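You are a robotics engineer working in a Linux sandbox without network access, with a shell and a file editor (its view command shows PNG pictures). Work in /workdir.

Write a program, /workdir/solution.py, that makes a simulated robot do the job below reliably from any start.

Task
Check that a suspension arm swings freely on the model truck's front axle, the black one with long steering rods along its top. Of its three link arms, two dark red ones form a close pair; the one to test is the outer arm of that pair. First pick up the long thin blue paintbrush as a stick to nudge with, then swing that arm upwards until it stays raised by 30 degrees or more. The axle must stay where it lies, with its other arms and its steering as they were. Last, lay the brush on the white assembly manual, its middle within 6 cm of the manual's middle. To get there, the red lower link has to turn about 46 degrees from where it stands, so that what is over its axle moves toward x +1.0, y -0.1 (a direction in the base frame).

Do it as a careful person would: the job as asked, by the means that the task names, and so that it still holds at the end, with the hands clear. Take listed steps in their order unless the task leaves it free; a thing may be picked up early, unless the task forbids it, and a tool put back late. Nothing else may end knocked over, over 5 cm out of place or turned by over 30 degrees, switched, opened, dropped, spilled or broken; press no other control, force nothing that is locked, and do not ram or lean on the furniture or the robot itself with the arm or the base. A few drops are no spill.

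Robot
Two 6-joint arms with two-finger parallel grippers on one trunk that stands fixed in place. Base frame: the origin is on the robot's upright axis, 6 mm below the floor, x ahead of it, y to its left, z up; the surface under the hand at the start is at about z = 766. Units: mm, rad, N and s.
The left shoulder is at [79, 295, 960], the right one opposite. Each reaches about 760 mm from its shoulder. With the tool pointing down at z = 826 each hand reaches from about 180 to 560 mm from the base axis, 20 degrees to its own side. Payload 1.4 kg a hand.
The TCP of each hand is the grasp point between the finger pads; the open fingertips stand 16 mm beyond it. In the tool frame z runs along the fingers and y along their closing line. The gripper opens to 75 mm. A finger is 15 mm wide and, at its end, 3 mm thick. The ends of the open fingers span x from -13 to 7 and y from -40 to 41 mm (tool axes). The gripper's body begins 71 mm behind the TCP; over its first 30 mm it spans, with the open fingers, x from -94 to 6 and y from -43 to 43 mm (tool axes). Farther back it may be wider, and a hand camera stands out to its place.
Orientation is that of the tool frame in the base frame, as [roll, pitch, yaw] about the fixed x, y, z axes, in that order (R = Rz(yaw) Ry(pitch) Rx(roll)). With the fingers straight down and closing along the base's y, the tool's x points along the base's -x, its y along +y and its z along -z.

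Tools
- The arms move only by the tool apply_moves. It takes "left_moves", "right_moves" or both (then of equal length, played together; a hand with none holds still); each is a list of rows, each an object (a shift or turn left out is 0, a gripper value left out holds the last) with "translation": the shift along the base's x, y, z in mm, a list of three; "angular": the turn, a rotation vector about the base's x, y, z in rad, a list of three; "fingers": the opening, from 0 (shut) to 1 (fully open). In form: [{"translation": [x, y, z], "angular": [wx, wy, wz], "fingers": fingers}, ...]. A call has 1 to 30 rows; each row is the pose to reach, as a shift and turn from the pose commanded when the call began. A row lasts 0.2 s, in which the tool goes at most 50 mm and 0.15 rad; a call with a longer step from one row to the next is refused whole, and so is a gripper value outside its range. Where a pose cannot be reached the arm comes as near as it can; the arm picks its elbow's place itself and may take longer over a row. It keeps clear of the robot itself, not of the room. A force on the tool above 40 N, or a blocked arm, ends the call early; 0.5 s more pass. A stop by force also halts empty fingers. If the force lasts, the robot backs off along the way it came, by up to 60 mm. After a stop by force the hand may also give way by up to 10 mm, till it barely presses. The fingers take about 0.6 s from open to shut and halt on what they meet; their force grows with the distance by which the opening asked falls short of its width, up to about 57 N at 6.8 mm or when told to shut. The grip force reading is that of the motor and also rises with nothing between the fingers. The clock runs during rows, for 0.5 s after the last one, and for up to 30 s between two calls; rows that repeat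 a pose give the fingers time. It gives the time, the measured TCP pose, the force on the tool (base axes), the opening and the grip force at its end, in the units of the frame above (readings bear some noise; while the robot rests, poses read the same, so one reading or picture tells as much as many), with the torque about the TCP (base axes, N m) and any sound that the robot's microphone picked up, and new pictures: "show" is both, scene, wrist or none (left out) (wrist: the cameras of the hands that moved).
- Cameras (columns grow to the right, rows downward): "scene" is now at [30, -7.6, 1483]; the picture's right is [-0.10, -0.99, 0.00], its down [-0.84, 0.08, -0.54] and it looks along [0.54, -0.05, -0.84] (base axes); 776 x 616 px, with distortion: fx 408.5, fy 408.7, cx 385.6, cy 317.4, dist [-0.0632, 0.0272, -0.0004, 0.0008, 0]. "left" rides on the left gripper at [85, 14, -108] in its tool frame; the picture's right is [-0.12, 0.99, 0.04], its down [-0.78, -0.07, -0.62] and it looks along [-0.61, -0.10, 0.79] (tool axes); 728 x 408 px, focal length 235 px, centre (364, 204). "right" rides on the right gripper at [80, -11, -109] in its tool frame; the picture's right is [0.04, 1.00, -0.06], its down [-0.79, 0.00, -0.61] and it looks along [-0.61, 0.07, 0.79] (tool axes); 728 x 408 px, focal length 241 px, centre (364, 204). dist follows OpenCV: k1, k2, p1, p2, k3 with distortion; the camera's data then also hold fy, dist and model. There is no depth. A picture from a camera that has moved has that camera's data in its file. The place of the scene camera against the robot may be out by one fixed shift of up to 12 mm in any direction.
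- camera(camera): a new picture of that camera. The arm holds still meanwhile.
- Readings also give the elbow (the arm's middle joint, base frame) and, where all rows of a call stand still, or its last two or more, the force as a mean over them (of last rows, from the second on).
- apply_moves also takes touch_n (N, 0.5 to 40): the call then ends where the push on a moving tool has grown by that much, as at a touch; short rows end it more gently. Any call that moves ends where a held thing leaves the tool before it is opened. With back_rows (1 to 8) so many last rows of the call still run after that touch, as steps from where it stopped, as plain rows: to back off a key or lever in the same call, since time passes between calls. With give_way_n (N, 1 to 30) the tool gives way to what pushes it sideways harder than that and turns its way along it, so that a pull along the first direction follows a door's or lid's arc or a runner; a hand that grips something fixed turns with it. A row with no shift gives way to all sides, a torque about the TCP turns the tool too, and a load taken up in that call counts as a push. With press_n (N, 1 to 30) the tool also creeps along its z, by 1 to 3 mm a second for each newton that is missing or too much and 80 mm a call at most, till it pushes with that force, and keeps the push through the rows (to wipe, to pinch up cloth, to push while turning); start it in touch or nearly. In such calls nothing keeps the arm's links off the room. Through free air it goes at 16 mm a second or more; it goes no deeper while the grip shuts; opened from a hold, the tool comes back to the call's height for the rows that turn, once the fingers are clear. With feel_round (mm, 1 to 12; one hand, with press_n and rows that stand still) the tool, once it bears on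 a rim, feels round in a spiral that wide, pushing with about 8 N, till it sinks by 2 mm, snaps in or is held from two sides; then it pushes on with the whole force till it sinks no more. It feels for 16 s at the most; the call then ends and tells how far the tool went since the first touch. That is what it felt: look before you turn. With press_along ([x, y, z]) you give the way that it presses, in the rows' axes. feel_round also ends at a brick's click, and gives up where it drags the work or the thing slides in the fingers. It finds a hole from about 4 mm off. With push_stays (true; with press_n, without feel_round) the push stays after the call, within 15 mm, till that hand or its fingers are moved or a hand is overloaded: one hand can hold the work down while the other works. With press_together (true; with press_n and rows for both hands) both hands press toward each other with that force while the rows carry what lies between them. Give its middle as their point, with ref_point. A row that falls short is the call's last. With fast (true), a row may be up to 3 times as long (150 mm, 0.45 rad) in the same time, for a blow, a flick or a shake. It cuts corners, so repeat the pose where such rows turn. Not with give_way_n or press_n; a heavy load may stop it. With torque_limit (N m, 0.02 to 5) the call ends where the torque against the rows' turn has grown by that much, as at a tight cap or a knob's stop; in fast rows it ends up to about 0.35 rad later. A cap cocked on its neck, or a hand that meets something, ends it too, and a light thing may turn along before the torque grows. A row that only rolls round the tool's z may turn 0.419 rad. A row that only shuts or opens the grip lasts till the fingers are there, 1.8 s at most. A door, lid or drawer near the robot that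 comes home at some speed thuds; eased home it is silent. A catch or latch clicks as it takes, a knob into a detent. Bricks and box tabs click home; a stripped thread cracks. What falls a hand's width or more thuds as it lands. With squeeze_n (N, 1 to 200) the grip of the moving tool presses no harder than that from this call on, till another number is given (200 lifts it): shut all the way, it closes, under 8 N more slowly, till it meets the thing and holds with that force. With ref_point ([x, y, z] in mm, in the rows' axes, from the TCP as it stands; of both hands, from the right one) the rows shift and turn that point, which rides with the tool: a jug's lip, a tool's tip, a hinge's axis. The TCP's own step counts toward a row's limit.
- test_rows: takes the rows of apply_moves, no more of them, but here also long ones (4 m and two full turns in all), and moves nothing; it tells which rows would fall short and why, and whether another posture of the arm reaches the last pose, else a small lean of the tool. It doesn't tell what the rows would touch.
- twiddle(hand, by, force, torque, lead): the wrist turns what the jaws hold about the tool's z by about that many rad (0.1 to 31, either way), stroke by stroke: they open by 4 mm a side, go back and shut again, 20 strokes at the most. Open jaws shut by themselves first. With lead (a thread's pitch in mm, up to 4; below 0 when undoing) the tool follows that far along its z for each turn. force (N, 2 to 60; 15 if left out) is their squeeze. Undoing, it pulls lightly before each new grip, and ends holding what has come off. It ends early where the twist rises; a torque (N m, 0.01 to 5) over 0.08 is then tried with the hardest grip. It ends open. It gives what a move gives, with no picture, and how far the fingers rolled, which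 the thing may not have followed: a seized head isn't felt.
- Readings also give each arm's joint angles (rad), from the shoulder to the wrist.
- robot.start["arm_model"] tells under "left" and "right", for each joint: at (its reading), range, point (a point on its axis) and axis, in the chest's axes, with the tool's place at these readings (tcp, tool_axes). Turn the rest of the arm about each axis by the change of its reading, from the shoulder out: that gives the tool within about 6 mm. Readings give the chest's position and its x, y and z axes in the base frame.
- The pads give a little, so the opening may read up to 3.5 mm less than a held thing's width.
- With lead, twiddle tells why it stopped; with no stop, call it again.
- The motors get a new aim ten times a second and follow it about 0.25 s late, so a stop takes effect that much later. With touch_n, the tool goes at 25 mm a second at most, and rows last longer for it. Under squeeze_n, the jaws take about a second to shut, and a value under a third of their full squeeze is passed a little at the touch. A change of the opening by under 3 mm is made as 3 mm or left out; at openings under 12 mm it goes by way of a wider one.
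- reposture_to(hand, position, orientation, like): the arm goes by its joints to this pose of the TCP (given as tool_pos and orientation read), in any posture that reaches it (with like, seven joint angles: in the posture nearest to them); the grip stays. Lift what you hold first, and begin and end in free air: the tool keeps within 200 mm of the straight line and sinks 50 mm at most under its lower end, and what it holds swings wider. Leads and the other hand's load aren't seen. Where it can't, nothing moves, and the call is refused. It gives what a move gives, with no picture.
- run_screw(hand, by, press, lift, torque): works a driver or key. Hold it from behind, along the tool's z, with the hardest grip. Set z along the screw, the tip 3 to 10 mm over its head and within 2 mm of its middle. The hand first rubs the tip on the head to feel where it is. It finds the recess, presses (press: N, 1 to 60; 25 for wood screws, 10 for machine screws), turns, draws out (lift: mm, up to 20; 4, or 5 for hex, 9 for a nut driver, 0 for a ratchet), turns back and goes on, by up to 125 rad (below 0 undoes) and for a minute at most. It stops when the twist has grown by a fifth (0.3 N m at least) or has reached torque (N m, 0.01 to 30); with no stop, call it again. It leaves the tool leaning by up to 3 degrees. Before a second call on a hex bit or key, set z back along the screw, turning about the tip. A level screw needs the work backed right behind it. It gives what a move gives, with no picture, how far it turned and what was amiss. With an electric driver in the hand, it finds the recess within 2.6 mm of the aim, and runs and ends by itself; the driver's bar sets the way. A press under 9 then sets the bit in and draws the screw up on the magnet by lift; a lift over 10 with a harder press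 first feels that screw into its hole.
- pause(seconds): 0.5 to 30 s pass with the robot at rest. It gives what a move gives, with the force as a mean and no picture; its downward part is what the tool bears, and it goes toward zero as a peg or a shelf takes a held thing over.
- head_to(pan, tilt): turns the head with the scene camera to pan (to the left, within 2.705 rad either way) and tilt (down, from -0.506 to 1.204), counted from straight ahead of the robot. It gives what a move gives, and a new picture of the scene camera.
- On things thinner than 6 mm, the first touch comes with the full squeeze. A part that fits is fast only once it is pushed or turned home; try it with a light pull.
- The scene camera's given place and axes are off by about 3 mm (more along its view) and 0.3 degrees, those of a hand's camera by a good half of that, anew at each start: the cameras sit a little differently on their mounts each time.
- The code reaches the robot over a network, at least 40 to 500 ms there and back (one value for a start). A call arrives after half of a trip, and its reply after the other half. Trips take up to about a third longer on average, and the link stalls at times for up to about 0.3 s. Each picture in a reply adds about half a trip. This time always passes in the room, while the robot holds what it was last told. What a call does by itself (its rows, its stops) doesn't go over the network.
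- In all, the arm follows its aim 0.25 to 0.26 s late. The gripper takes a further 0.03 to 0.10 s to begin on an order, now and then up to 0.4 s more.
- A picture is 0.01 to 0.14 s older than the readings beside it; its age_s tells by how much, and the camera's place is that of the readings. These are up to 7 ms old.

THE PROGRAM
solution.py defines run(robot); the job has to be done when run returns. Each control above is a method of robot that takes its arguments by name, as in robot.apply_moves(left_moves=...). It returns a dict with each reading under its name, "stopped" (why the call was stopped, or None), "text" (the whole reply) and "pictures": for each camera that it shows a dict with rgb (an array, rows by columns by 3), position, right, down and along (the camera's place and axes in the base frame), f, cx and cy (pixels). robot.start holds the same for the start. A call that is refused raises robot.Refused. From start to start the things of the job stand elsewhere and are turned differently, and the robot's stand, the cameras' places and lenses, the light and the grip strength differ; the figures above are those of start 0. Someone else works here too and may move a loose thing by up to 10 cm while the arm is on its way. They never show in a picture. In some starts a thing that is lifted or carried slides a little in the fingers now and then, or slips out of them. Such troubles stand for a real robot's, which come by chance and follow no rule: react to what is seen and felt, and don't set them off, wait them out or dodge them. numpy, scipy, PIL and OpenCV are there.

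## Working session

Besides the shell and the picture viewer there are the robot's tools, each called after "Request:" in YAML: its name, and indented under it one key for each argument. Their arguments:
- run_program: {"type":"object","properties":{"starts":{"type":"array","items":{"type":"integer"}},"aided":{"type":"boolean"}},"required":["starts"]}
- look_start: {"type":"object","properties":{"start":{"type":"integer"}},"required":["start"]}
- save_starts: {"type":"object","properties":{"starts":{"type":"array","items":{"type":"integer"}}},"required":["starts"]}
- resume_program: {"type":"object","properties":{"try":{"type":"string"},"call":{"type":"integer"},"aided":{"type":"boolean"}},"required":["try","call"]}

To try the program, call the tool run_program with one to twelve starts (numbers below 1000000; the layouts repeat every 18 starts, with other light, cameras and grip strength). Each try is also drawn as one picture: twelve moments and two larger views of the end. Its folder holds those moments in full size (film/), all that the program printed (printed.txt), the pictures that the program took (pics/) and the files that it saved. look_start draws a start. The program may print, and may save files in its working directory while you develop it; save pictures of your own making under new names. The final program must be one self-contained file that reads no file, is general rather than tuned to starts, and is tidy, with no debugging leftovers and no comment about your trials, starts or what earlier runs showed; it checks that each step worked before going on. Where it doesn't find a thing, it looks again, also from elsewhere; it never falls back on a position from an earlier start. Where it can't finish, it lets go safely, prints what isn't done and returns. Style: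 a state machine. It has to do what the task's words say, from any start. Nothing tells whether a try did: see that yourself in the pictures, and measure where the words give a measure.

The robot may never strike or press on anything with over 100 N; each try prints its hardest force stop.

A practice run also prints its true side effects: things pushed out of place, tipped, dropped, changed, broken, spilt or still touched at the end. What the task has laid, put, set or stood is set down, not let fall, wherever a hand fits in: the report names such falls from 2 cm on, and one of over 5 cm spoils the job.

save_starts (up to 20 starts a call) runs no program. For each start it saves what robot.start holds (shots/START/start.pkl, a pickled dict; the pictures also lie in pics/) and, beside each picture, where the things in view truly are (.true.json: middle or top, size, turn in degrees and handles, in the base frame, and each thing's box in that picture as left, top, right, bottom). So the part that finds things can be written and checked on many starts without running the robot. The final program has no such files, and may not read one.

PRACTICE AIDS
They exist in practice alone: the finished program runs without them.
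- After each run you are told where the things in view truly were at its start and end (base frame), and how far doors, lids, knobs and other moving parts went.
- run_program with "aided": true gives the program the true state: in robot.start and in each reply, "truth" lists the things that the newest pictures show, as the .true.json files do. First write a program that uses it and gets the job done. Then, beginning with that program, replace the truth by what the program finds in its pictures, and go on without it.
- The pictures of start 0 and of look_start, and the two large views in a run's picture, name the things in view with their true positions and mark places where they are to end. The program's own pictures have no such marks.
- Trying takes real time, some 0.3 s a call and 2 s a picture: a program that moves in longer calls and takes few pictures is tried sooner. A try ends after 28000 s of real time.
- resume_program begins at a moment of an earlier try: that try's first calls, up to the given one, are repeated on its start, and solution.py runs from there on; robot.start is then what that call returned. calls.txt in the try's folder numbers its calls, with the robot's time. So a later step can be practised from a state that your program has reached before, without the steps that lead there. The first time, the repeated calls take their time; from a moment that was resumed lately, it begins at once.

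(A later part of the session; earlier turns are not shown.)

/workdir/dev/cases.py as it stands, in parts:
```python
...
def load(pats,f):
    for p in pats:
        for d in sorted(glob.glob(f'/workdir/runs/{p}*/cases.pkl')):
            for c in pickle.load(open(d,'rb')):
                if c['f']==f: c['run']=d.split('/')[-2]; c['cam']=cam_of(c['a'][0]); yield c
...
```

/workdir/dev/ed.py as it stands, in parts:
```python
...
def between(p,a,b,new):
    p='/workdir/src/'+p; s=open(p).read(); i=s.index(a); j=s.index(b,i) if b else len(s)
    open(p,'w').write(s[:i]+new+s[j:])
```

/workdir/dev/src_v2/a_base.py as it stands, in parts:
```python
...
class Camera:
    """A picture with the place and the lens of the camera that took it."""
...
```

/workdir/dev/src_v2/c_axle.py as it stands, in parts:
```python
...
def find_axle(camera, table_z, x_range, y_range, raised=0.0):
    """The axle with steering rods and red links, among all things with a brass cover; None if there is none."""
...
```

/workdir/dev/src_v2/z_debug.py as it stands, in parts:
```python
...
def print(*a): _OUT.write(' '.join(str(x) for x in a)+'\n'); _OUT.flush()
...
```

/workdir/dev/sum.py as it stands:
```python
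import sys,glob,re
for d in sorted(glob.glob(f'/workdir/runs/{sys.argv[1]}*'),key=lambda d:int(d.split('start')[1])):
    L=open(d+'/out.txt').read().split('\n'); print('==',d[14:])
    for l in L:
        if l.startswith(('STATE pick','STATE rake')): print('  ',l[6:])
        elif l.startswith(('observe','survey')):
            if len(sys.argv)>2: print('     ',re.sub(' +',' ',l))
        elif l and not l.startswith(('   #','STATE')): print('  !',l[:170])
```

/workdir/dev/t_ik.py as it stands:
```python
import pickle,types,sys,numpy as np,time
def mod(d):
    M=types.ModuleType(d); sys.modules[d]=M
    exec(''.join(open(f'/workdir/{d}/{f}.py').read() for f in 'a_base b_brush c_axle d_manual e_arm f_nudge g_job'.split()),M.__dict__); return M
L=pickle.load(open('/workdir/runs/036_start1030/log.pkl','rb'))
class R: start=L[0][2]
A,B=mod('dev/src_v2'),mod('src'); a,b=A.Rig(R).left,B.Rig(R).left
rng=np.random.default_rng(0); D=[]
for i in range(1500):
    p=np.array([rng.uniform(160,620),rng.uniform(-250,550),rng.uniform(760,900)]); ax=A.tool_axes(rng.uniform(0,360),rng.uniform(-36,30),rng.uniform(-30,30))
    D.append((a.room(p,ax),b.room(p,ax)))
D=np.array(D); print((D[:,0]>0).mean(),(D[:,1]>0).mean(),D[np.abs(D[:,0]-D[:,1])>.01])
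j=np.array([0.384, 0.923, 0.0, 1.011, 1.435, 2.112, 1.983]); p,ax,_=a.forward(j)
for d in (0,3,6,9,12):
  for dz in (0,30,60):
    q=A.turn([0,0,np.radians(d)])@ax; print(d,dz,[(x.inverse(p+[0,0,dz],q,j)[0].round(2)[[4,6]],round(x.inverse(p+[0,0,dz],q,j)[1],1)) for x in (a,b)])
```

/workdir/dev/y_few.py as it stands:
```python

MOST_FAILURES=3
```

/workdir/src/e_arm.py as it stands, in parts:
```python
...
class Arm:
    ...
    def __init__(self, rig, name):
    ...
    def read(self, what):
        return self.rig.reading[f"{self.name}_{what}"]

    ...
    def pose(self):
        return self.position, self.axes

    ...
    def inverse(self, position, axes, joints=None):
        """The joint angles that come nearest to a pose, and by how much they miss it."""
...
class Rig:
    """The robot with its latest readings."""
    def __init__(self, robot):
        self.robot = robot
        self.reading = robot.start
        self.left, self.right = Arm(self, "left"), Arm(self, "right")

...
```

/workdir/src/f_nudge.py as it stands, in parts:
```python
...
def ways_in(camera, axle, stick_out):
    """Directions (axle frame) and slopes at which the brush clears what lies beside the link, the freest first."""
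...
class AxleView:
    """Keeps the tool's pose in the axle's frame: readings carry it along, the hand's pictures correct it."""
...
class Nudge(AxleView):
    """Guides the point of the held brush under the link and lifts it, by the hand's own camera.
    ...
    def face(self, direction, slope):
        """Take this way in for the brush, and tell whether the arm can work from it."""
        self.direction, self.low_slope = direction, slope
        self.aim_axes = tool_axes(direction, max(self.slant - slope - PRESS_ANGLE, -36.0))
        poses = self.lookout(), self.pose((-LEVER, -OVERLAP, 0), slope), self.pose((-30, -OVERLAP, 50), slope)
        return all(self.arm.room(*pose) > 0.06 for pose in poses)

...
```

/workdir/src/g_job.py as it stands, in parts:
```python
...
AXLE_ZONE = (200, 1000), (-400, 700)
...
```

```bash
cd /workdir && python - <<'E'
import sys; sys.path.insert(0,'dev')
from ed import *
between('e_arm.py','            jacobian[:, joints ==','            joints = np.clip(joints + step','''            for _ in range(3):             # the other joints make up for those that stand at their stops
                step = np.linalg.solve(jacobian.T @ jacobian + 50 * np.eye(7), jacobian.T @ error)
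                jacobian[:, joints == np.where(step < 0, *self.limits.T)] = 0.0
''')
E
python dev/t_ik.py; cat dev/t_ways.py
```

```text
0.42733333333333334 0.42733333333333334 [[-1.          0.        ]
 [-1.         -0.04273742]
 [-1.          0.        ]
 [-1.          0.        ]]
0 0 [(array([1.44, 1.98]), 0.0), (array([1.44, 1.98]), 0.0)]
0 30 [(array([1.54, 1.98]), 2.7), (array([1.54, 1.98]), 0.7)]
0 60 [(array([1.54, 1.98]), 45.9), (array([1.54, 1.96]), 10.0)]
3 0 [(array([1.48, 2.04]), 0.0), (array([1.48, 2.04]), 0.0)]
3 30 [(array([1.54, 2.04]), 19.2), (array([1.54, 2.03]), 4.5)]
3 60 [(array([1.54, 2.04]), 69.0), (array([1.54, 2.  ]), 14.0)]
6 0 [(array([1.53, 2.06]), 7.2), (array([1.51, 2.06]), 5.2)]
6 30 [(array([1.54, 2.06]), 34.1), (array([1.54, 2.06]), 8.7)]
6 60 [(array([1.54, 2.06]), 94.6), (array([1.54, 2.06]), 17.9)]
9 0 [(array([1.54, 2.06]), 17.4), (array([1.54, 2.06]), 13.5)]
9 30 [(array([1.54, 2.06]), 50.3), (array([1.54, 2.06]), 15.5)]
9 60 [(array([1.54, 2.06]), 135.1), (array([1.54, 2.06]), 22.4)]
12 0 [(array([1.54, 2.06]), 31.3), (array([1.54, 2.06]), 21.6)]
12 30 [(array([1.54, 2.06]), 69.7), (array([1.54, 2.06]), 23.3)]
12 60 [(array([1.54, 2.06]), 141.4), (array([1.54, 2.06]), 28.7)]
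import sys,time,pickle,glob,re
for f in ('a_base','b_brush','c_axle','d_manual','e_arm','f_nudge','g_job'): exec(open(f'src/{f}.py').read())
ims=[]
for d in [x for p in sys.argv[1:] for x in sorted(glob.glob(f'runs/{p}*'))]:
    L=pickle.load(open(d+'/log.pkl','rb')); m=re.search(r'out ([0-9.]+)',open(d+'/out.txt').read())
    if not m: continue
    cam=Camera([r for c,a,r in L if c=='head_to'][0]['pictures']['scene']); ax=find_axle(cam,764,*AXLE_ZONE); so=float(m[1])
    w=ways_in(cam,ax,so); print(d,so,[(a,round(b)) for a,b in w[:4]])
    P=ax.world(grid((0,0,3),heading(0),np.arange(60,-120,-.5),heading(90),np.arange(170,-50,-.5)))
    im=cam.sample(P).astype(np.uint8); c=cluttered(cam,ax,P); im[c,0]=np.maximum(im[c,0],120)
    for a,col in ((w[0][0],(0,255,0)),):
        for t in np.arange(16,so+36,4):
            p=np.array([-LEVER,LINK_SIDE,0])-heading(a)*t; cv2.circle(im,(int((170-p[1])*2),int((60-p[0])*2)),1,col,-1)
    cv2.putText(im,d[9:],(5,20),0,.6,(0,0,255),2); ims.append(im)
while len(ims)%4: ims.append(ims[0]*0)
cv2.imwrite('/tmp/v.png',np.vstack([np.hstack(ims[i:i+4]) for i in range(0,len(ims),4)])[...,::-1])
```

```bash
cd /workdir && sed -n '/def inverse/,/return joints/p' src/e_arm.py && cat > dev/t_high.py <<'E'
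import sys,pickle,numpy as np
for f in ('a_base','b_brush','c_axle','d_manual','e_arm','f_nudge','g_job'): exec(open(f'src/{f}.py').read())
import glob,json
seen={}
for f in sorted(glob.glob('runs/0[123]*/log.pkl')):
    s=int(f.split('start')[1].split('/')[0])
    if s%18 in seen: continue
    try: L=pickle.load(open(f,'rb'))
    except Exception: continue
    H=[e[2] for e in L if len(e)==3 and e[0]=='head_to']
    if H and 'arm_model' in L[0][2] and 'left' in L[0][2]['pictures']: seen[s%18]=(L[0][2],H[0])
for k in sorted(seen):
    st,h=seen[k]
    class R: start=st
    arm=Rig(R).left; cam=Camera(h['pictures']['scene']); ax=find_axle(cam,764,*AXLE_ZONE)
    if ax is None: print(k,'no axle'); continue
    out=[]
    for so in (58,83):
        n=Nudge.__new__(Nudge); AxleView.__init__(n,arm,ax); n.slant,n.stick_out,n.side=20,so,0
        ways=[w for w in ways_in(cam,ax,so) if n.face(*w)]
        n.face(*ways[0])
        P=[n.pose(np.array(p,float)) for p in ((-53,-25,48),(-53,-25,75),(-25,-55,95))]
        out.append('%d ways, first %d/%.0f miss %s'%(len(ways),*ways[0],[round(arm.inverse(*p)[1]) for p in P]))
    print(k,ax.origin.round(),*out,sep=' | ')
E
python dev/t_high.py; bash dev/mk.sh src/f_nudge.py src/g_job.py dev/y_few.py
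```

```text
    def inverse(self, position, axes, joints=None):
        """The joint angles that come nearest to a pose, and by how much they miss it."""
        if joints is None:
            bearing = np.radians(azimuth(position - self.base)) * np.sign(self.hinges[0, 2])
            joints = np.r_[bearing, self.home[1:6], 0.0]
        for _ in range(40):
            at, at_axes, jacobian = self.forward(joints)
            error = np.r_[position - at, 200 * turn_vector(axes @ at_axes.T)]
            if np.linalg.norm(error) < 0.03:
                break
            for _ in range(3):             # the other joints make up for those that stand at their stops
                step = np.linalg.solve(jacobian.T @ jacobian + 50 * np.eye(7), jacobian.T @ error)
                jacobian[:, joints == np.where(step < 0, *self.limits.T)] = 0.0
            joints = np.clip(joints + step * min(1.0, 0.5 / np.abs(step).max()), *self.limits.T)
        return joints, float(np.linalg.norm(error))
0 | [572. 259. 764.] | 8 ways, first 270/20 miss [0, 0, 1] | 8 ways, first 275/20 miss [0, 0, 7]
1 | [524. 221. 764.] | 8 ways, first 270/20 miss [0, 0, 0] | 8 ways, first 270/20 miss [0, 0, 0]
2 | [476. 334. 764.] | 8 ways, first 270/31 miss [0, 0, 0] | 8 ways, first 270/21 miss [0, 0, 0]
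3 | [513. 342. 764.] | 8 ways, first 270/20 miss [0, 0, 0] | 8 ways, first 270/20 miss [0, 0, 0]
4 | [543. 191. 764.] | 8 ways, first 275/20 miss [0, 0, 4] | 8 ways, first 275/21 miss [0, 0, 8]
5 | [565. 248. 764.] | 8 ways, first 270/20 miss [0, 0, 0] | 8 ways, first 270/20 miss [0, 0, 3]
6 | [511. 364. 764.] | 8 ways, first 270/20 miss [0, 0, 0] | 8 ways, first 270/20 miss [0, 0, 0]
7 | [541. 279. 764.] | 8 ways, first 240/31 miss [0, 0, 0] | 8 ways, first 240/21 miss [0, 0, 0]
8 | [529. 281. 764.] | 8 ways, first 275/20 miss [0, 0, 0] | 8 ways, first 240/20 miss [0, 0, 0]
9 | [543. 251. 764.] | 8 ways, first 270/20 miss [0, 0, 0] | 8 ways, first 270/20 miss [0, 0, 0]
10 | [518. 307. 764.] | 8 ways, first 275/31 miss [0, 0, 7] | 8 ways, first 275/21 miss [0, 0, 0]
11 | [520. 283. 764.] | 8 ways, first 270/20 miss [0, 0, 0] | 8 ways, first 270/20 miss [0, 0, 0]
12 | [501. 314. 764.] | 8 ways, first 270/20 miss [0, 0, 0] | 8 ways, first 270/20 miss [0, 0, 0]
13 | [524. 247. 764.] | 8 ways, first 270/20 miss [0, 0, 0] | 8 ways, first 270/20 miss [0, 0, 0]
14 | [553. 256. 764.] | 8 ways, first 240/31 miss [0, 0, 0] | 8 ways, first 240/21 miss [0, 0, 0]
15 | [499. 302. 764.] | 8 ways, first 270/20 miss [0, 0, 0] | 8 ways, first 270/20 miss [0, 0, 0]
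16 | [516. 239. 764.] | 8 ways, first 270/20 miss [0, 0, 0] | 8 ways, first 275/20 miss [0, 0, 0]
17 | [553. 252. 764.] | 8 ways, first 270/20 miss [0, 0, 0] | 8 ways, first 270/20 miss [0, 0, 3]
```

Request:
resume_program:
  try: "035_start1030"
  call: 109
  aided: true

```text
start 1030: the program ran to its end; ended at 387 s after 81 calls; force stops 0; side effects: none; picture: runs/038_start1030/film.png
truly, at the start (base frame, mm): grease brush middle [369.0, 27.0, 763.0], turned 116.0 degrees; red lower link middle [494.0, 192.0, 766.0], turned to -0.8 degrees (shut 0.0, open 53.0); assembly manual middle [472.0, -293.0, 761.0], turned 95.0 degrees; red upper link middle [495.0, 167.0, 776.0], turned to -0.6 degrees (shut 0.0, open 55.0); front lower link middle [493.0, 130.0, 773.0], turned to -0.6 degrees (shut 0.0, open 45.0); link bracket middle [472.0, -57.0, 763.0], turned -12.0 degrees; drag link middle [559.0, 123.0, 807.0], turned to 0.4 degrees (shut 0.0, open -70.0); servo lead middle [499.0, -8.0, 763.0]; tie rod middle [565.0, 141.0, 802.0], turned to -0.0 degrees (shut 0.0, open 33.0); right steering knuckle middle [567.0, 229.0, 779.0], turned to 0.0 degrees (shut 0.0, open 32.0); loop strap length middle [546.0, -72.0, 815.0], turned to -0.0 degrees (shut 0.0, open 75.0); right front stub shaft middle [568.0, 245.0, 775.0], turned to 0.0 degrees (shut 0.0, open 360.0); loop strap length middle [545.0, -66.0, 809.0], turned to -0.0 degrees (shut 0.0, open 75.0); front axle middle [553.0, 144.0, 776.0], turned 84.0 degrees; loop strap length middle [543.0, -64.0, 801.0], turned to -0.1 degrees (shut 0.0, open 75.0); loop strap length middle [541.0, -63.0, 790.0], turned to -0.1 degrees (shut 0.0, open 75.0)
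truly, at the end (base frame, mm): grease brush middle [475.0, -283.0, 768.0], turned -175.0 degrees; red lower link middle [509.0, 190.0, 802.0], turned to 43.4 degrees (shut 0.0, open 53.0); assembly manual middle [472.0, -293.0, 761.0], turned 95.0 degrees; radio switch middle [416.0, -755.0, 944.0], turned to -24.0 degrees (shut -24.0, open 24.0); upper case spine middle [517.0, 405.0, 766.0], turned to 0.2 degrees (shut 0.0, open 100.0); steering wheel middle [366.0, -779.0, 905.0], turned to -0.0 degrees (shut 0.0, open 35.0); manual page middle [472.0, -293.0, 764.0], its own corners [[620.0, -387.0, 765.0], [600.0, -173.0, 764.0], [323.0, -199.0, 764.0], [343.0, -413.0, 765.0]], 100% lying open; bit handle middle [542.0, 381.0, 776.0], turned 128.0 degrees; servo horn middle [579.0, -542.0, 801.0], turned to 25.0 degrees (shut 0.0, open 90.0); receiver box middle [490.0, -666.0, 784.0], turned -125.0 degrees; radio transmitter middle [417.0, -778.0, 866.0], turned -121.0 degrees; spare servo middle [570.0, -541.0, 777.0], turned -42.0 degrees; bind button middle [484.0, -695.0, 776.0], slid to -0.0 (shut 0.0, open 2.0); throttle trigger middle [404.0, -799.0, 860.0], turned to -0.0 degrees (shut 0.0, open 22.0); tool case middle [560.0, 349.0, 768.0], turned -52.0 degrees; tool case lid middle [561.0, 346.0, 764.0], turned to 0.2 degrees (shut 0.0, open 100.0)
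truly, parts that move: red lower link turns from 0 (shut) to 53 (open) degrees: -0.8 at the start, -0.8 to 43.4 on the way, 43.4 at the end; red upper link turns from 0 (shut) to 55 (open) degrees: -0.6 at the start, -1.1 to -0.6 on the way, -1.1 at the end; front lower link turns from 0 (shut) to 45 (open) degrees: -0.6 at the start, -1.1 to -0.6 on the way, -1.1 at the end; drag link turns from 0 (shut) to -70 (open) degrees: 0.4 at the start, 0.4 to 0.8 on the way, 0.8 at the end; tie rod turns from 0 (shut) to 33 (open) degrees: -0 at the start, -0.1 to -0 on the way, -0.1 at the end; right steering knuckle turns from 0 (shut) to 32 (open) degrees: 0 at the start, 0 to 0.1 on the way, 0.1 at the end; loop strap length turns from 0 (shut) to 75 (open) degrees: -0 at the start, -0 to -0 on the way, -0 at the end; right front stub shaft turns from 0 (shut) to 360 (open) degrees: 0 at the start, 0 to 0 on the way, 0 at the end
```

```bash
cd /workdir && bash dev/mk.sh src/f_nudge.py src/g_job.py && python dev/sum.py 038 v | cut -c1-130
```

```text
== 038_start1030
   pick_up left d62 True lean 20 0.0 op36 stick brush [279.1  21.3 768.7] -79
      survey tip [-15.9 -50.4 92.6] slope 19 raised 1.5 out 62.0 TRUE tip [-17. -50.5 91. ] slope 22 raised 5.6
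      observe tip [-44.9 -28.1 48.9] slope 51 raised 1.5 out 61.2 TRUE tip [-48.1 -25.6 49. ] slope 55 raised 5.6
      observe tip [-55.9 -3.6 23.8] slope 52 raised 1.5 out 61.3 TRUE tip [-57.1 -0.3 24.5] slope 55 raised 5.6
      observe tip [-54.1 20.7 2.2] slope 42 raised 1.5 out 61.5 TRUE tip [-54.9 28.3 -0.5] slope 50 raised 5.6
      observe tip [-51.5 19.9 1.4] slope 34 raised 1.5 out 61.8 TRUE tip [-53.4 27.3 -1.5] slope 41 raised 5.6
      observe tip [-51.8 5.2 1.5] slope 32 raised 1.5 out 61.8 TRUE tip [-53.8 11.5 -1. ] slope 37 raised 5.6
      observe tip [-52.4 2. 3.1] slope 31 raised 5.2 out 61.8 TRUE tip [-55.2 6.7 -2. ] slope 35 raised 5.6
      observe tip [-48.5 -3.6 2.6] slope 29 raised 5.2 out 61.0 TRUE tip [-50.5 -0.8 -1. ] slope 32 raised 5.6
      observe tip [-51.1 -4.4 9.4] slope 30 raised 9.2 out 60.7 TRUE tip [-52.1 -2.2 5.5] slope 31 raised 9.6
      observe tip [-45.4 -5.6 22.6] slope 29 raised 25.3 out 60.7 TRUE tip [-46.3 -2.2 17.5] slope 31 raised 25.4
      observe tip [-39.3 -6.3 30.1] slope 29 raised 37.1 out 60.8 TRUE tip [-40.2 -3.7 24.5] slope 31 raised 37.5
      observe tip [-38. -6.3 33.7] slope 29 raised 41.5 out 60.8 TRUE tip [-40.9 -3.3 28. ] slope 32 raised 41.7
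      observe tip [-35.8 -6.6 34.7] slope 29 raised 43.9 out 60.8 TRUE tip [-37.8 -4.4 28.5] slope 31 raised 44.2
      survey tip [-18.7 -70.7 118. ] slope -0 raised 43.6 out 60.8 TRUE tip [-19.8 -69.4 109. ] slope 2 raised 44.2
   pick_up right d118 False lean 0 0 op36  brush [283.9  18.9 766. ] -79
  ! Done: the arm stays raised by 44 degrees, and the brush lies 10 mm from the manual's middle.
```

Request:
run_program:
  starts: [1030,112,110,115,118,122]
  aided: true

```text
start 1030: the program ran to its end; ended at 205 s after 100 calls; force stops 0; side effects: none; picture: runs/039_start1030/film.png
truly, at the start (base frame, mm): grease brush middle [369.0, 27.0, 763.0], turned 116.0 degrees; red lower link middle [494.0, 192.0, 766.0], turned to -0.8 degrees (shut 0.0, open 53.0); assembly manual middle [472.0, -293.0, 761.0], turned 95.0 degrees; red upper link middle [495.0, 167.0, 776.0], turned to -0.6 degrees (shut 0.0, open 55.0); front lower link middle [493.0, 130.0, 773.0], turned to -0.6 degrees (shut 0.0, open 45.0); link bracket middle [472.0, -57.0, 763.0], turned -12.0 degrees; drag link middle [559.0, 123.0, 807.0], turned to 0.4 degrees (shut 0.0, open -70.0); servo lead middle [499.0, -8.0, 763.0]; tie rod middle [565.0, 141.0, 802.0], turned to -0.0 degrees (shut 0.0, open 33.0); right steering knuckle middle [567.0, 229.0, 779.0], turned to 0.0 degrees (shut 0.0, open 32.0); loop strap length middle [546.0, -72.0, 815.0], turned to -0.0 degrees (shut 0.0, open 75.0); right front stub shaft middle [568.0, 245.0, 775.0], turned to 0.0 degrees (shut 0.0, open 360.0); loop strap length middle [545.0, -66.0, 809.0], turned to -0.0 degrees (shut 0.0, open 75.0); front axle middle [553.0, 144.0, 776.0], turned 84.0 degrees; loop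 strap length middle [543.0, -64.0, 801.0], turned to -0.1 degrees (shut 0.0, open 75.0); loop strap length middle [541.0, -63.0, 790.0], turned to -0.1 degrees (shut 0.0, open 75.0)
truly, at the end (base frame, mm): grease brush middle [473.0, -284.0, 769.0], turned -174.0 degrees; red lower link middle [508.0, 190.0, 800.0], turned to 41.6 degrees (shut 0.0, open 53.0); assembly manual middle [472.0, -293.0, 761.0], turned 95.0 degrees; radio switch middle [416.0, -755.0, 944.0], turned to -24.0 degrees (shut -24.0, open 24.0); upper case spine middle [517.0, 405.0, 766.0], turned to 0.2 degrees (shut 0.0, open 100.0); steering wheel middle [366.0, -779.0, 905.0], turned to -0.0 degrees (shut 0.0, open 35.0); manual page middle [472.0, -293.0, 764.0], its own corners [[620.0, -387.0, 765.0], [600.0, -173.0, 764.0], [323.0, -199.0, 764.0], [343.0, -413.0, 765.0]], 100% lying open; bit handle middle [542.0, 381.0, 776.0], turned 128.0 degrees; servo horn middle [579.0, -542.0, 801.0], turned to 25.0 degrees (shut 0.0, open 90.0); receiver box middle [490.0, -666.0, 784.0], turned -125.0 degrees; radio transmitter middle [417.0, -778.0, 866.0], turned -121.0 degrees; spare servo middle [570.0, -541.0, 777.0], turned -42.0 degrees; tool case middle [560.0, 349.0, 768.0], turned -52.0 degrees; throttle trigger middle [404.0, -799.0, 860.0], turned to -0.0 degrees (shut 0.0, open 22.0); tool case lid middle [561.0, 346.0, 764.0], turned to 0.2 degrees (shut 0.0, open 100.0); shop rag middle [535.0, 649.0, 761.0], its own corners [[486.0, 698.0, 759.0], [484.0, 693.0, 761.0], [484.0, 692.0, 762.0], [487.0, 696.0, 765.0]], 27% lying open
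truly, parts that move: red lower link turns from 0 (shut) to 53 (open) degrees: -0.8 at the start, -0.8 to 41.6 on the way, 41.6 at the end; red upper link turns from 0 (shut) to 55 (open) degrees: -0.6 at the start, -1 to -0.6 on the way, -1 at the end; front lower link turns from 0 (shut) to 45 (open) degrees: -0.6 at the start, -1 to -0.6 on the way, -1 at the end; drag link turns from 0 (shut) to -70 (open) degrees: 0.4 at the start, 0.4 to 0.7 on the way, 0.7 at the end; tie rod turns from 0 (shut) to 33 (open) degrees: -0 at the start, -0.1 to -0 on the way, -0.1 at the end; right steering knuckle turns from 0 (shut) to 32 (open) degrees: 0 at the start, 0 to 0.1 on the way, 0.1 at the end; loop strap length turns from 0 (shut) to 75 (open) degrees: -0 at the start, -0 to -0 on the way, -0 at the end; right front stub shaft turns from 0 (shut) to 360 (open) degrees: 0 at the start, 0 to 0 on the way, 0 at the end

start 112: the program ran to its end; ended at 172 s after 99 calls; force stops 0; side effects: none; picture: runs/039_start112/film.png
truly, at the start (base frame, mm): grease brush middle [369.0, 27.0, 763.0], turned 116.0 degrees; red lower link middle [494.0, 192.0, 766.0], turned to -0.8 degrees (shut 0.0, open 53.0); assembly manual middle [472.0, -293.0, 761.0], turned 95.0 degrees; link bracket middle [472.0, -57.0, 763.0], turned -12.0 degrees; loop strap length middle [546.0, -72.0, 815.0], turned to -0.0 degrees (shut 0.0, open 75.0); loop strap length middle [545.0, -66.0, 809.0], turned to -0.0 degrees (shut 0.0, open 75.0); servo lead middle [499.0, -8.0, 763.0]; loop strap length middle [543.0, -64.0, 801.0], turned to -0.1 degrees (shut 0.0, open 75.0); loop strap length middle [541.0, -63.0, 790.0], turned to -0.1 degrees (shut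 0.0, open 75.0); loop strap length middle [541.0, -63.0, 778.0], turned to -0.0 degrees (shut 0.0, open 75.0); battery tray middle [554.0, -54.0, 781.0], turned -125.0 degrees; hook strap length middle [588.0, -96.0, 821.0], turned to -0.0 degrees (shut 0.0, open 75.0); hook strap length middle [581.0, -93.0, 804.0], turned to -0.0 degrees (shut 0.0, open 75.0); hook strap middle [594.0, -98.0, 836.0], turned to -0.0 degrees (shut 0.0, open 75.0); hook strap length middle [575.0, -88.0, 778.0], turned to -0.0 degrees (shut 0.0, open 75.0); left steering knuckle middle [549.0, 57.0, 779.0], turned to 0.0 degrees (shut 0.0, open 32.0)
truly, at the end (base frame, mm): grease brush middle [483.0, -310.0, 769.0], turned -174.0 degrees; red lower link middle [508.0, 190.0, 801.0], turned to 42.1 degrees (shut 0.0, open 53.0); assembly manual middle [472.0, -293.0, 761.0], turned 95.0 degrees; radio switch middle [416.0, -755.0, 944.0], turned to -24.0 degrees (shut -24.0, open 24.0); upper case spine middle [517.0, 405.0, 766.0], turned to 0.2 degrees (shut 0.0, open 100.0); steering wheel middle [366.0, -779.0, 905.0], turned to -0.0 degrees (shut 0.0, open 35.0); manual page middle [472.0, -293.0, 764.0], its own corners [[620.0, -387.0, 765.0], [600.0, -173.0, 764.0], [323.0, -199.0, 764.0], [343.0, -413.0, 765.0]], 100% lying open; bit handle middle [542.0, 381.0, 776.0], turned 128.0 degrees; servo horn middle [579.0, -542.0, 801.0], turned to 25.0 degrees (shut 0.0, open 90.0); receiver box middle [490.0, -666.0, 784.0], turned -125.0 degrees; radio transmitter middle [417.0, -778.0, 866.0], turned -121.0 degrees; spare servo middle [570.0, -541.0, 777.0], turned -42.0 degrees; bind button middle [484.0, -695.0, 776.0], slid to -0.0 (shut 0.0, open 2.0); throttle trigger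 middle [404.0, -799.0, 860.0], turned to -0.0 degrees (shut 0.0, open 22.0); tool case middle [560.0, 349.0, 768.0], turned -52.0 degrees; tool case lid middle [561.0, 346.0, 764.0], turned to 0.2 degrees (shut 0.0, open 100.0)
truly, parts that move: red lower link turns from 0 (shut) to 53 (open) degrees: -0.8 at the start, -0.8 to 42.1 on the way, 42.1 at the end; loop strap length turns from 0 (shut) to 75 (open) degrees: -0 at the start, -0 to -0 on the way, -0 at the end; loop strap length turns from 0 (shut) to 75 (open) degrees: -0 at the start, -0 to -0 on the way, -0 at the end; loop strap length turns from 0 (shut) to 75 (open) degrees: -0.1 at the start, -0.1 to -0.1 on the way, -0.1 at the end; loop strap length turns from 0 (shut) to 75 (open) degrees: -0.1 at the start, -0.1 to -0.1 on the way, -0.1 at the end; loop strap length turns from 0 (shut) to 75 (open) degrees: -0 at the start, -0 to -0 on the way, -0 at the end; hook strap length turns from 0 (shut) to 75 (open) degrees: -0 at the start, -0 to -0 on the way, -0 at the end; hook strap length turns from 0 (shut) to 75 (open) degrees: -0 at the start, -0 to -0 on the way, -0 at the end

start 110: the program ran to its end; ended at 149 s after 78 calls; force stops 0; side effects: none; picture: runs/039_start110/film.png
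truly, at the start (base frame, mm): grease brush middle [254.0, 111.0, 762.0], turned -111.0 degrees; red lower link middle [424.0, 327.0, 765.0], turned to -0.8 degrees (shut 0.0, open 53.0); assembly manual middle [464.0, -162.0, 760.0], turned 1.0 degrees; link bracket middle [453.0, 56.0, 762.0], turned -60.0 degrees; manual page middle [464.0, -162.0, 763.0], its own corners [[359.0, -302.0, 764.0], [574.0, -299.0, 763.0], [569.0, -21.0, 763.0], [354.0, -24.0, 764.0]], 100% lying open; servo lead middle [472.0, 133.0, 762.0]; loop strap length middle [530.0, 79.0, 814.0], turned to -0.0 degrees (shut 0.0, open 75.0); loop strap length middle [527.0, 85.0, 808.0], turned to -0.0 degrees (shut 0.0, open 75.0); red upper link middle [430.0, 302.0, 775.0], turned to -0.6 degrees (shut 0.0, open 55.0); loop strap length middle [525.0, 87.0, 800.0], turned to -0.1 degrees (shut 0.0, open 75.0); loop strap length middle [523.0, 87.0, 789.0], turned to -0.1 degrees (shut 0.0, open 75.0); front lower link middle [436.0, 266.0, 772.0], turned to -0.6 degrees (shut 0.0, open 45.0); loop strap length middle [523.0, 87.0, 777.0], turned to -0.0 degrees (shut 0.0, open 75.0); drag link middle [502.0, 272.0, 806.0], turned to 0.4 degrees (shut 0.0, open -70.0); servo plug middle [467.0, 191.0, 761.0], turned -8.0 degrees; tie rod middle [504.0, 291.0, 801.0], turned to -0.0 degrees (shut 0.0, open 33.0)
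truly, at the end (base frame, mm): grease brush middle [470.0, -156.0, 768.0], turned -91.0 degrees; red lower link middle [439.0, 328.0, 801.0], turned to 44.1 degrees (shut 0.0, open 53.0); assembly manual middle [464.0, -162.0, 760.0], turned 1.0 degrees; bit handle middle [413.0, 491.0, 773.0], turned 104.0 degrees; upper case spine middle [401.0, 520.0, 764.0], turned to 0.2 degrees (shut 0.0, open 100.0); tool case middle [416.0, 458.0, 766.0], turned -76.0 degrees; tool case lid middle [416.0, 456.0, 762.0], turned to 0.2 degrees (shut 0.0, open 100.0); hex bit middle [440.0, 470.0, 769.0], turned 104.0 degrees; hex bit middle [441.0, 460.0, 769.0], turned 104.0 degrees; hex bit middle [445.0, 449.0, 769.0], turned 104.0 degrees; hex bit middle [446.0, 438.0, 769.0], turned 104.0 degrees; hex bit middle [449.0, 428.0, 769.0], turned 104.0 degrees; hex bit middle [453.0, 417.0, 769.0], turned 104.0 degrees; right front stub shaft middle [483.0, 394.0, 774.0], turned to 0.0 degrees (shut 0.0, open 360.0); red upper link middle [430.0, 301.0, 774.0], turned to -0.9 degrees (shut 0.0, open 55.0); right steering knuckle middle [486.0, 377.0, 778.0], turned to 0.1 degrees (shut 0.0, open 32.0)
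truly, parts that move: red lower link turns from 0 (shut) to 53 (open) degrees: -0.8 at the start, -0.8 to 44.1 on the way, 44.1 at the end; loop strap length turns from 0 (shut) to 75 (open) degrees: -0 at the start, -0 to -0 on the way, -0 at the end; loop strap length turns from 0 (shut) to 75 (open) degrees: -0 at the start, -0 to -0 on the way, -0 at the end; red upper link turns from 0 (shut) to 55 (open) degrees: -0.6 at the start, -0.9 to -0.6 on the way, -0.9 at the end; loop strap length turns from 0 (shut) to 75 (open) degrees: -0.1 at the start, -0.1 to -0.1 on the way, -0.1 at the end; loop strap length turns from 0 (shut) to 75 (open) degrees: -0.1 at the start, -0.1 to -0.1 on the way, -0.1 at the end; front lower link turns from 0 (shut) to 45 (open) degrees: -0.6 at the start, -0.9 to -0.6 on the way, -0.9 at the end; loop strap length turns from 0 (shut) to 75 (open) degrees: -0 at the start, -0 to -0 on the way, -0 at the end

start 115: the program ran to its end; ended at 201 s after 101 calls; force stops 0; side effects: none; picture: runs/039_start115/film.png
truly, at the start (base frame, mm): grease brush middle [183.0, 44.0, 757.0], turned 113.0 degrees; red lower link middle [493.0, 282.0, 760.0], turned to -0.8 degrees (shut 0.0, open 53.0); assembly manual middle [537.0, -230.0, 755.0], turned 86.0 degrees; red upper link middle [495.0, 257.0, 769.0], turned to -0.6 degrees (shut 0.0, open 55.0); front lower link middle [493.0, 220.0, 767.0], turned to -0.7 degrees (shut 0.0, open 45.0); hex bit middle [472.0, 383.0, 765.0], turned 23.0 degrees; hex bit middle [483.0, 388.0, 765.0], turned 23.0 degrees; drag link middle [559.0, 214.0, 801.0], turned to 0.4 degrees (shut 0.0, open -70.0); hex bit middle [493.0, 394.0, 765.0], turned 23.0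 degrees; tie rod middle [564.0, 232.0, 796.0], turned to -0.0 degrees (shut 0.0, open 33.0); hex bit middle [505.0, 397.0, 765.0], turned 23.0 degrees; front axle middle [553.0, 235.0, 770.0], turned 85.0 degrees; hex bit middle [515.0, 402.0, 765.0], turned 23.0 degrees; right steering knuckle middle [565.0, 320.0, 773.0], turned to 0.0 degrees (shut 0.0, open 32.0); hex bit middle [526.0, 406.0, 765.0], turned 23.0 degrees; left steering knuckle middle [550.0, 149.0, 773.0], turned to 0.0 degrees (shut 0.0, open 32.0)
truly, at the end (base frame, mm): grease brush middle [543.0, -228.0, 762.0], turned 159.0 degrees; red lower link middle [509.0, 280.0, 797.0], turned to 46.6 degrees (shut 0.0, open 53.0); assembly manual middle [537.0, -230.0, 755.0], turned 86.0 degrees; steering wheel middle [402.0, -675.0, 899.0], turned to -0.0 degrees (shut 0.0, open 35.0); bind button middle [462.0, -556.0, 770.0], slid to -0.0 (shut 0.0, open 2.0); receiver box middle [473.0, -529.0, 778.0], turned -134.0 degrees; hex bit middle [472.0, 383.0, 765.0], turned 23.0 degrees; hex bit middle [483.0, 388.0, 765.0], turned 23.0 degrees; hex bit middle [493.0, 394.0, 765.0], turned 23.0 degrees; radio transmitter middle [444.0, -703.0, 859.0], turned -156.0 degrees; servo horn middle [520.0, -411.0, 795.0], turned to 25.0 degrees (shut 0.0, open 90.0); tool case middle [509.0, 429.0, 762.0], turned -157.0 degrees; tool case lid middle [506.0, 428.0, 757.0], turned to 0.2 degrees (shut 0.0, open 100.0); hex bit middle [505.0, 397.0, 765.0], turned 23.0 degrees; spare servo middle [511.0, -410.0, 771.0], turned -47.0 degrees; hex bit middle [515.0, 402.0, 765.0], turned 23.0 degrees
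truly, parts that move: red lower link turns from 0 (shut) to 53 (open) degrees: -0.8 at the start, -0.8 to 46.6 on the way, 46.6 at the end; red upper link turns from 0 (shut) to 55 (open) degrees: -0.6 at the start, -1 to -0.6 on the way, -1 at the end; front lower link turns from 0 (shut) to 45 (open) degrees: -0.7 at the start, -1 to -0.7 on the way, -1 at the end; drag link turns from 0 (shut) to -70 (open) degrees: 0.4 at the start, 0.4 to 0.7 on the way, 0.7 at the end; tie rod turns from 0 (shut) to 33 (open) degrees: -0 at the start, -0.1 to -0 on the way, -0.1 at the end; right steering knuckle turns from 0 (shut) to 32 (open) degrees: 0 at the start, 0 to 0.1 on the way, 0.1 at the end; left steering knuckle turns from 0 (shut) to 32 (open) degrees: 0 at the start, 0 to 0.1 on the way, 0.1 at the end; loop strap turns from 0 (shut) to 75 (open) degrees: -0 at the start, -0 to -0 on the way, -0 at the end

start 118: the program ran to its end; ended at 168 s after 95 calls; force stops 0; side effects: none; picture: runs/039_start118/film.png
truly, at the start (base frame, mm): grease brush middle [349.0, 65.0, 774.0], turned 140.0 degrees; red lower link middle [460.0, 298.0, 778.0], turned to -0.8 degrees (shut 0.0, open 53.0); assembly manual middle [558.0, -195.0, 772.0], turned 98.0 degrees; red upper link middle [466.0, 273.0, 787.0], turned to -0.6 degrees (shut 0.0, open 55.0); front lower link middle [472.0, 237.0, 784.0], turned to -0.7 degrees (shut 0.0, open 45.0); drag link middle [538.0, 244.0, 819.0], turned to 0.4 degrees (shut 0.0, open -70.0); tie rod middle [539.0, 263.0, 814.0], turned to -0.0 degrees (shut 0.0, open 33.0); front axle middle [527.0, 263.0, 787.0], turned 96.0 degrees; right steering knuckle middle [523.0, 349.0, 790.0],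 turned to 0.0 degrees (shut 0.0, open 32.0); left steering knuckle middle [541.0, 178.0, 790.0], turned to 0.0 degrees (shut 0.0, open 32.0); loop strap length middle [567.0, 51.0, 826.0], turned to -0.0 degrees (shut 0.0, open 75.0); loop strap length middle [564.0, 56.0, 821.0], turned to -0.0 degrees (shut 0.0, open 75.0); loop strap length middle [561.0, 58.0, 812.0], turned to -0.1 degrees (shut 0.0, open 75.0); link bracket middle [556.0, -36.0, 775.0], turned -52.0 degrees; loop strap length middle [559.0, 58.0, 802.0], turned to -0.1 degrees (shut 0.0, open 75.0); servo lead middle [524.0, 112.0, 774.0]
truly, at the end (base frame, mm): grease brush middle [549.0, -191.0, 780.0], turned -55.0 degrees; red lower link middle [477.0, 300.0, 815.0], turned to 46.3 degrees (shut 0.0, open 53.0); assembly manual middle [558.0, -195.0, 772.0], turned 98.0 degrees; upper case spine middle [448.0, 509.0, 777.0], turned to 0.2 degrees (shut 0.0, open 100.0); bit handle middle [473.0, 487.0, 786.0], turned 130.0 degrees; steering wheel middle [488.0, -642.0, 916.0], turned to -0.0 degrees (shut 0.0, open 35.0); tool case middle [492.0, 458.0, 779.0], turned -50.0 degrees; tool case lid middle [493.0, 455.0, 775.0], turned to 0.2 degrees (shut 0.0, open 100.0); hex bit middle [508.0, 481.0, 783.0], turned 130.0 degrees; hex bit middle [515.0, 471.0, 783.0], turned 130.0 degrees; radio switch middle [543.0, -642.0, 956.0], turned to -24.0 degrees (shut -24.0, open 24.0); hex bit middle [523.0, 463.0, 783.0], turned 130.0 degrees; hex bit middle [529.0, 453.0, 783.0], turned 130.0 degrees; right front stub shaft middle [520.0, 365.0, 787.0], turned to 0.0 degrees (shut 0.0, open 360.0); hex bit middle [538.0, 445.0, 783.0], turned 130.0 degrees; right steering knuckle middle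 [523.0, 349.0, 790.0], turned to 0.1 degrees (shut 0.0, open 32.0)
truly, parts that move: red lower link turns from 0 (shut) to 53 (open) degrees: -0.8 at the start, -0.8 to 46.3 on the way, 46.3 at the end; red upper link turns from 0 (shut) to 55 (open) degrees: -0.6 at the start, -0.9 to -0.6 on the way, -0.9 at the end; front lower link turns from 0 (shut) to 45 (open) degrees: -0.7 at the start, -0.9 to -0.7 on the way, -0.9 at the end; drag link turns from 0 (shut) to -70 (open) degrees: 0.4 at the start, 0.4 to 0.6 on the way, 0.6 at the end; tie rod turns from 0 (shut) to 33 (open) degrees: -0 at the start, -0.1 to -0 on the way, -0.1 at the end; right steering knuckle turns from 0 (shut) to 32 (open) degrees: 0 at the start, 0 to 0.1 on the way, 0.1 at the end; left steering knuckle turns from 0 (shut) to 32 (open) degrees: 0 at the start, 0 to 0.1 on the way, 0.1 at the end; loop strap length turns from 0 (shut) to 75 (open) degrees: -0 at the start, -0 to -0 on the way, -0 at the end

start 122: the program ran to its end; ended at 702 s after 373 calls; force stops 0; side effects: none; picture: runs/039_start122/film.png
truly, at the start (base frame, mm): grease brush middle [238.0, -77.0, 762.0], turned -99.0 degrees; red lower link middle [498.0, 266.0, 765.0], turned to -0.8 degrees (shut 0.0, open 53.0); assembly manual middle [473.0, -259.0, 760.0], turned -89.0 degrees; front lower link middle [499.0, 204.0, 772.0], turned to -0.6 degrees (shut 0.0, open 45.0); loop strap length middle [554.0, 8.0, 809.0], turned to -0.0 degrees (shut 0.0, open 75.0); red upper link middle [500.0, 240.0, 775.0], turned to -0.6 degrees (shut 0.0, open 55.0); loop strap length middle [552.0, 11.0, 800.0], turned to -0.1 degrees (shut 0.0, open 75.0); link bracket middle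 [527.0, 6.0, 762.0], turned -40.0 degrees; servo lead middle [511.0, 66.0, 762.0]; loop strap length middle [550.0, 11.0, 790.0], turned to -0.1 degrees (shut 0.0, open 75.0); loop strap length middle [550.0, 11.0, 777.0], turned to -0.0 degrees (shut 0.0, open 75.0); manual page middle [473.0, -259.0, 763.0], its own corners [[332.0, -155.0, 764.0], [337.0, -370.0, 763.0], [615.0, -363.0, 763.0], [610.0, -149.0, 764.0]], 100% lying open; drag link middle [565.0, 197.0, 807.0], turned to 0.4 degrees (shut 0.0, open -70.0); hook strap length middle [598.0, -20.0, 820.0], turned to -0.0 degrees (shut 0.0, open 75.0); hook strap length middle [591.0, -18.0, 803.0], turned to -0.0 degrees (shut 0.0, open 75.0); tie rod middle [570.0, 216.0, 801.0], turned to -0.0 degrees (shut 0.0, open 33.0)
truly, at the end (base frame, mm): grease brush middle [291.0, 5.0, 762.0], turned -78.0 degrees; red lower link middle [514.0, 263.0, 802.0], turned to 45.4 degrees (shut 0.0, open 53.0); assembly manual middle [473.0, -259.0, 760.0], turned -89.0 degrees; steering wheel middle [410.0, -690.0, 904.0], turned to -0.0 degrees (shut 0.0, open 35.0); receiver box middle [410.0, -582.0, 783.0], turned -83.0 degrees; upper case spine middle [467.0, 447.0, 765.0], turned to 0.2 degrees (shut 0.0, open 100.0); bind button middle [424.0, -608.0, 776.0], slid to -0.0 (shut 0.0, open 2.0); bit handle middle [492.0, 426.0, 774.0], turned 130.0 degrees; tool case middle [510.0, 397.0, 767.0], turned -50.0 degrees; tool case lid middle [511.0, 394.0, 762.0], turned to 0.2 degrees (shut 0.0, open 100.0); throttle trigger middle [422.0, -732.0, 860.0], turned to -0.0 degrees (shut 0.0, open 22.0); hex bit middle [526.0, 419.0, 770.0], turned 130.0 degrees; hex bit middle [533.0, 410.0, 770.0], turned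 130.0 degrees; radio transmitter middle [446.0, -726.0, 865.0], turned -166.0 degrees; servo horn middle [560.0, -475.0, 800.0], turned to 25.0 degrees (shut 0.0, open 90.0); hex bit middle [541.0, 402.0, 770.0], turned 130.0 degrees
truly, parts that move: red lower link turns from 0 (shut) to 53 (open) degrees: -0.8 at the start, -2.3 to 45.4 on the way, 45.4 at the end; front lower link turns from 0 (shut) to 45 (open) degrees: -0.6 at the start, -0.8 to -0.6 on the way, -0.8 at the end; loop strap length turns from 0 (shut) to 75 (open) degrees: -0 at the start, -0 to -0 on the way, -0 at the end; red upper link turns from 0 (shut) to 55 (open) degrees: -0.6 at the start, -0.8 to -0.6 on the way, -0.8 at the end; loop strap length turns from 0 (shut) to 75 (open) degrees: -0.1 at the start, -0.1 to -0.1 on the way, -0.1 at the end; loop strap length turns from 0 (shut) to 75 (open) degrees: -0.1 at the start, -0.1 to -0.1 on the way, -0.1 at the end; loop strap length turns from 0 (shut) to 75 (open) degrees: -0 at the start, -0 to -0 on the way, -0 at the end; drag link turns from 0 (shut) to -70 (open) degrees: 0.4 at the start, 0.4 to 0.6 on the way, 0.6 at the end
```

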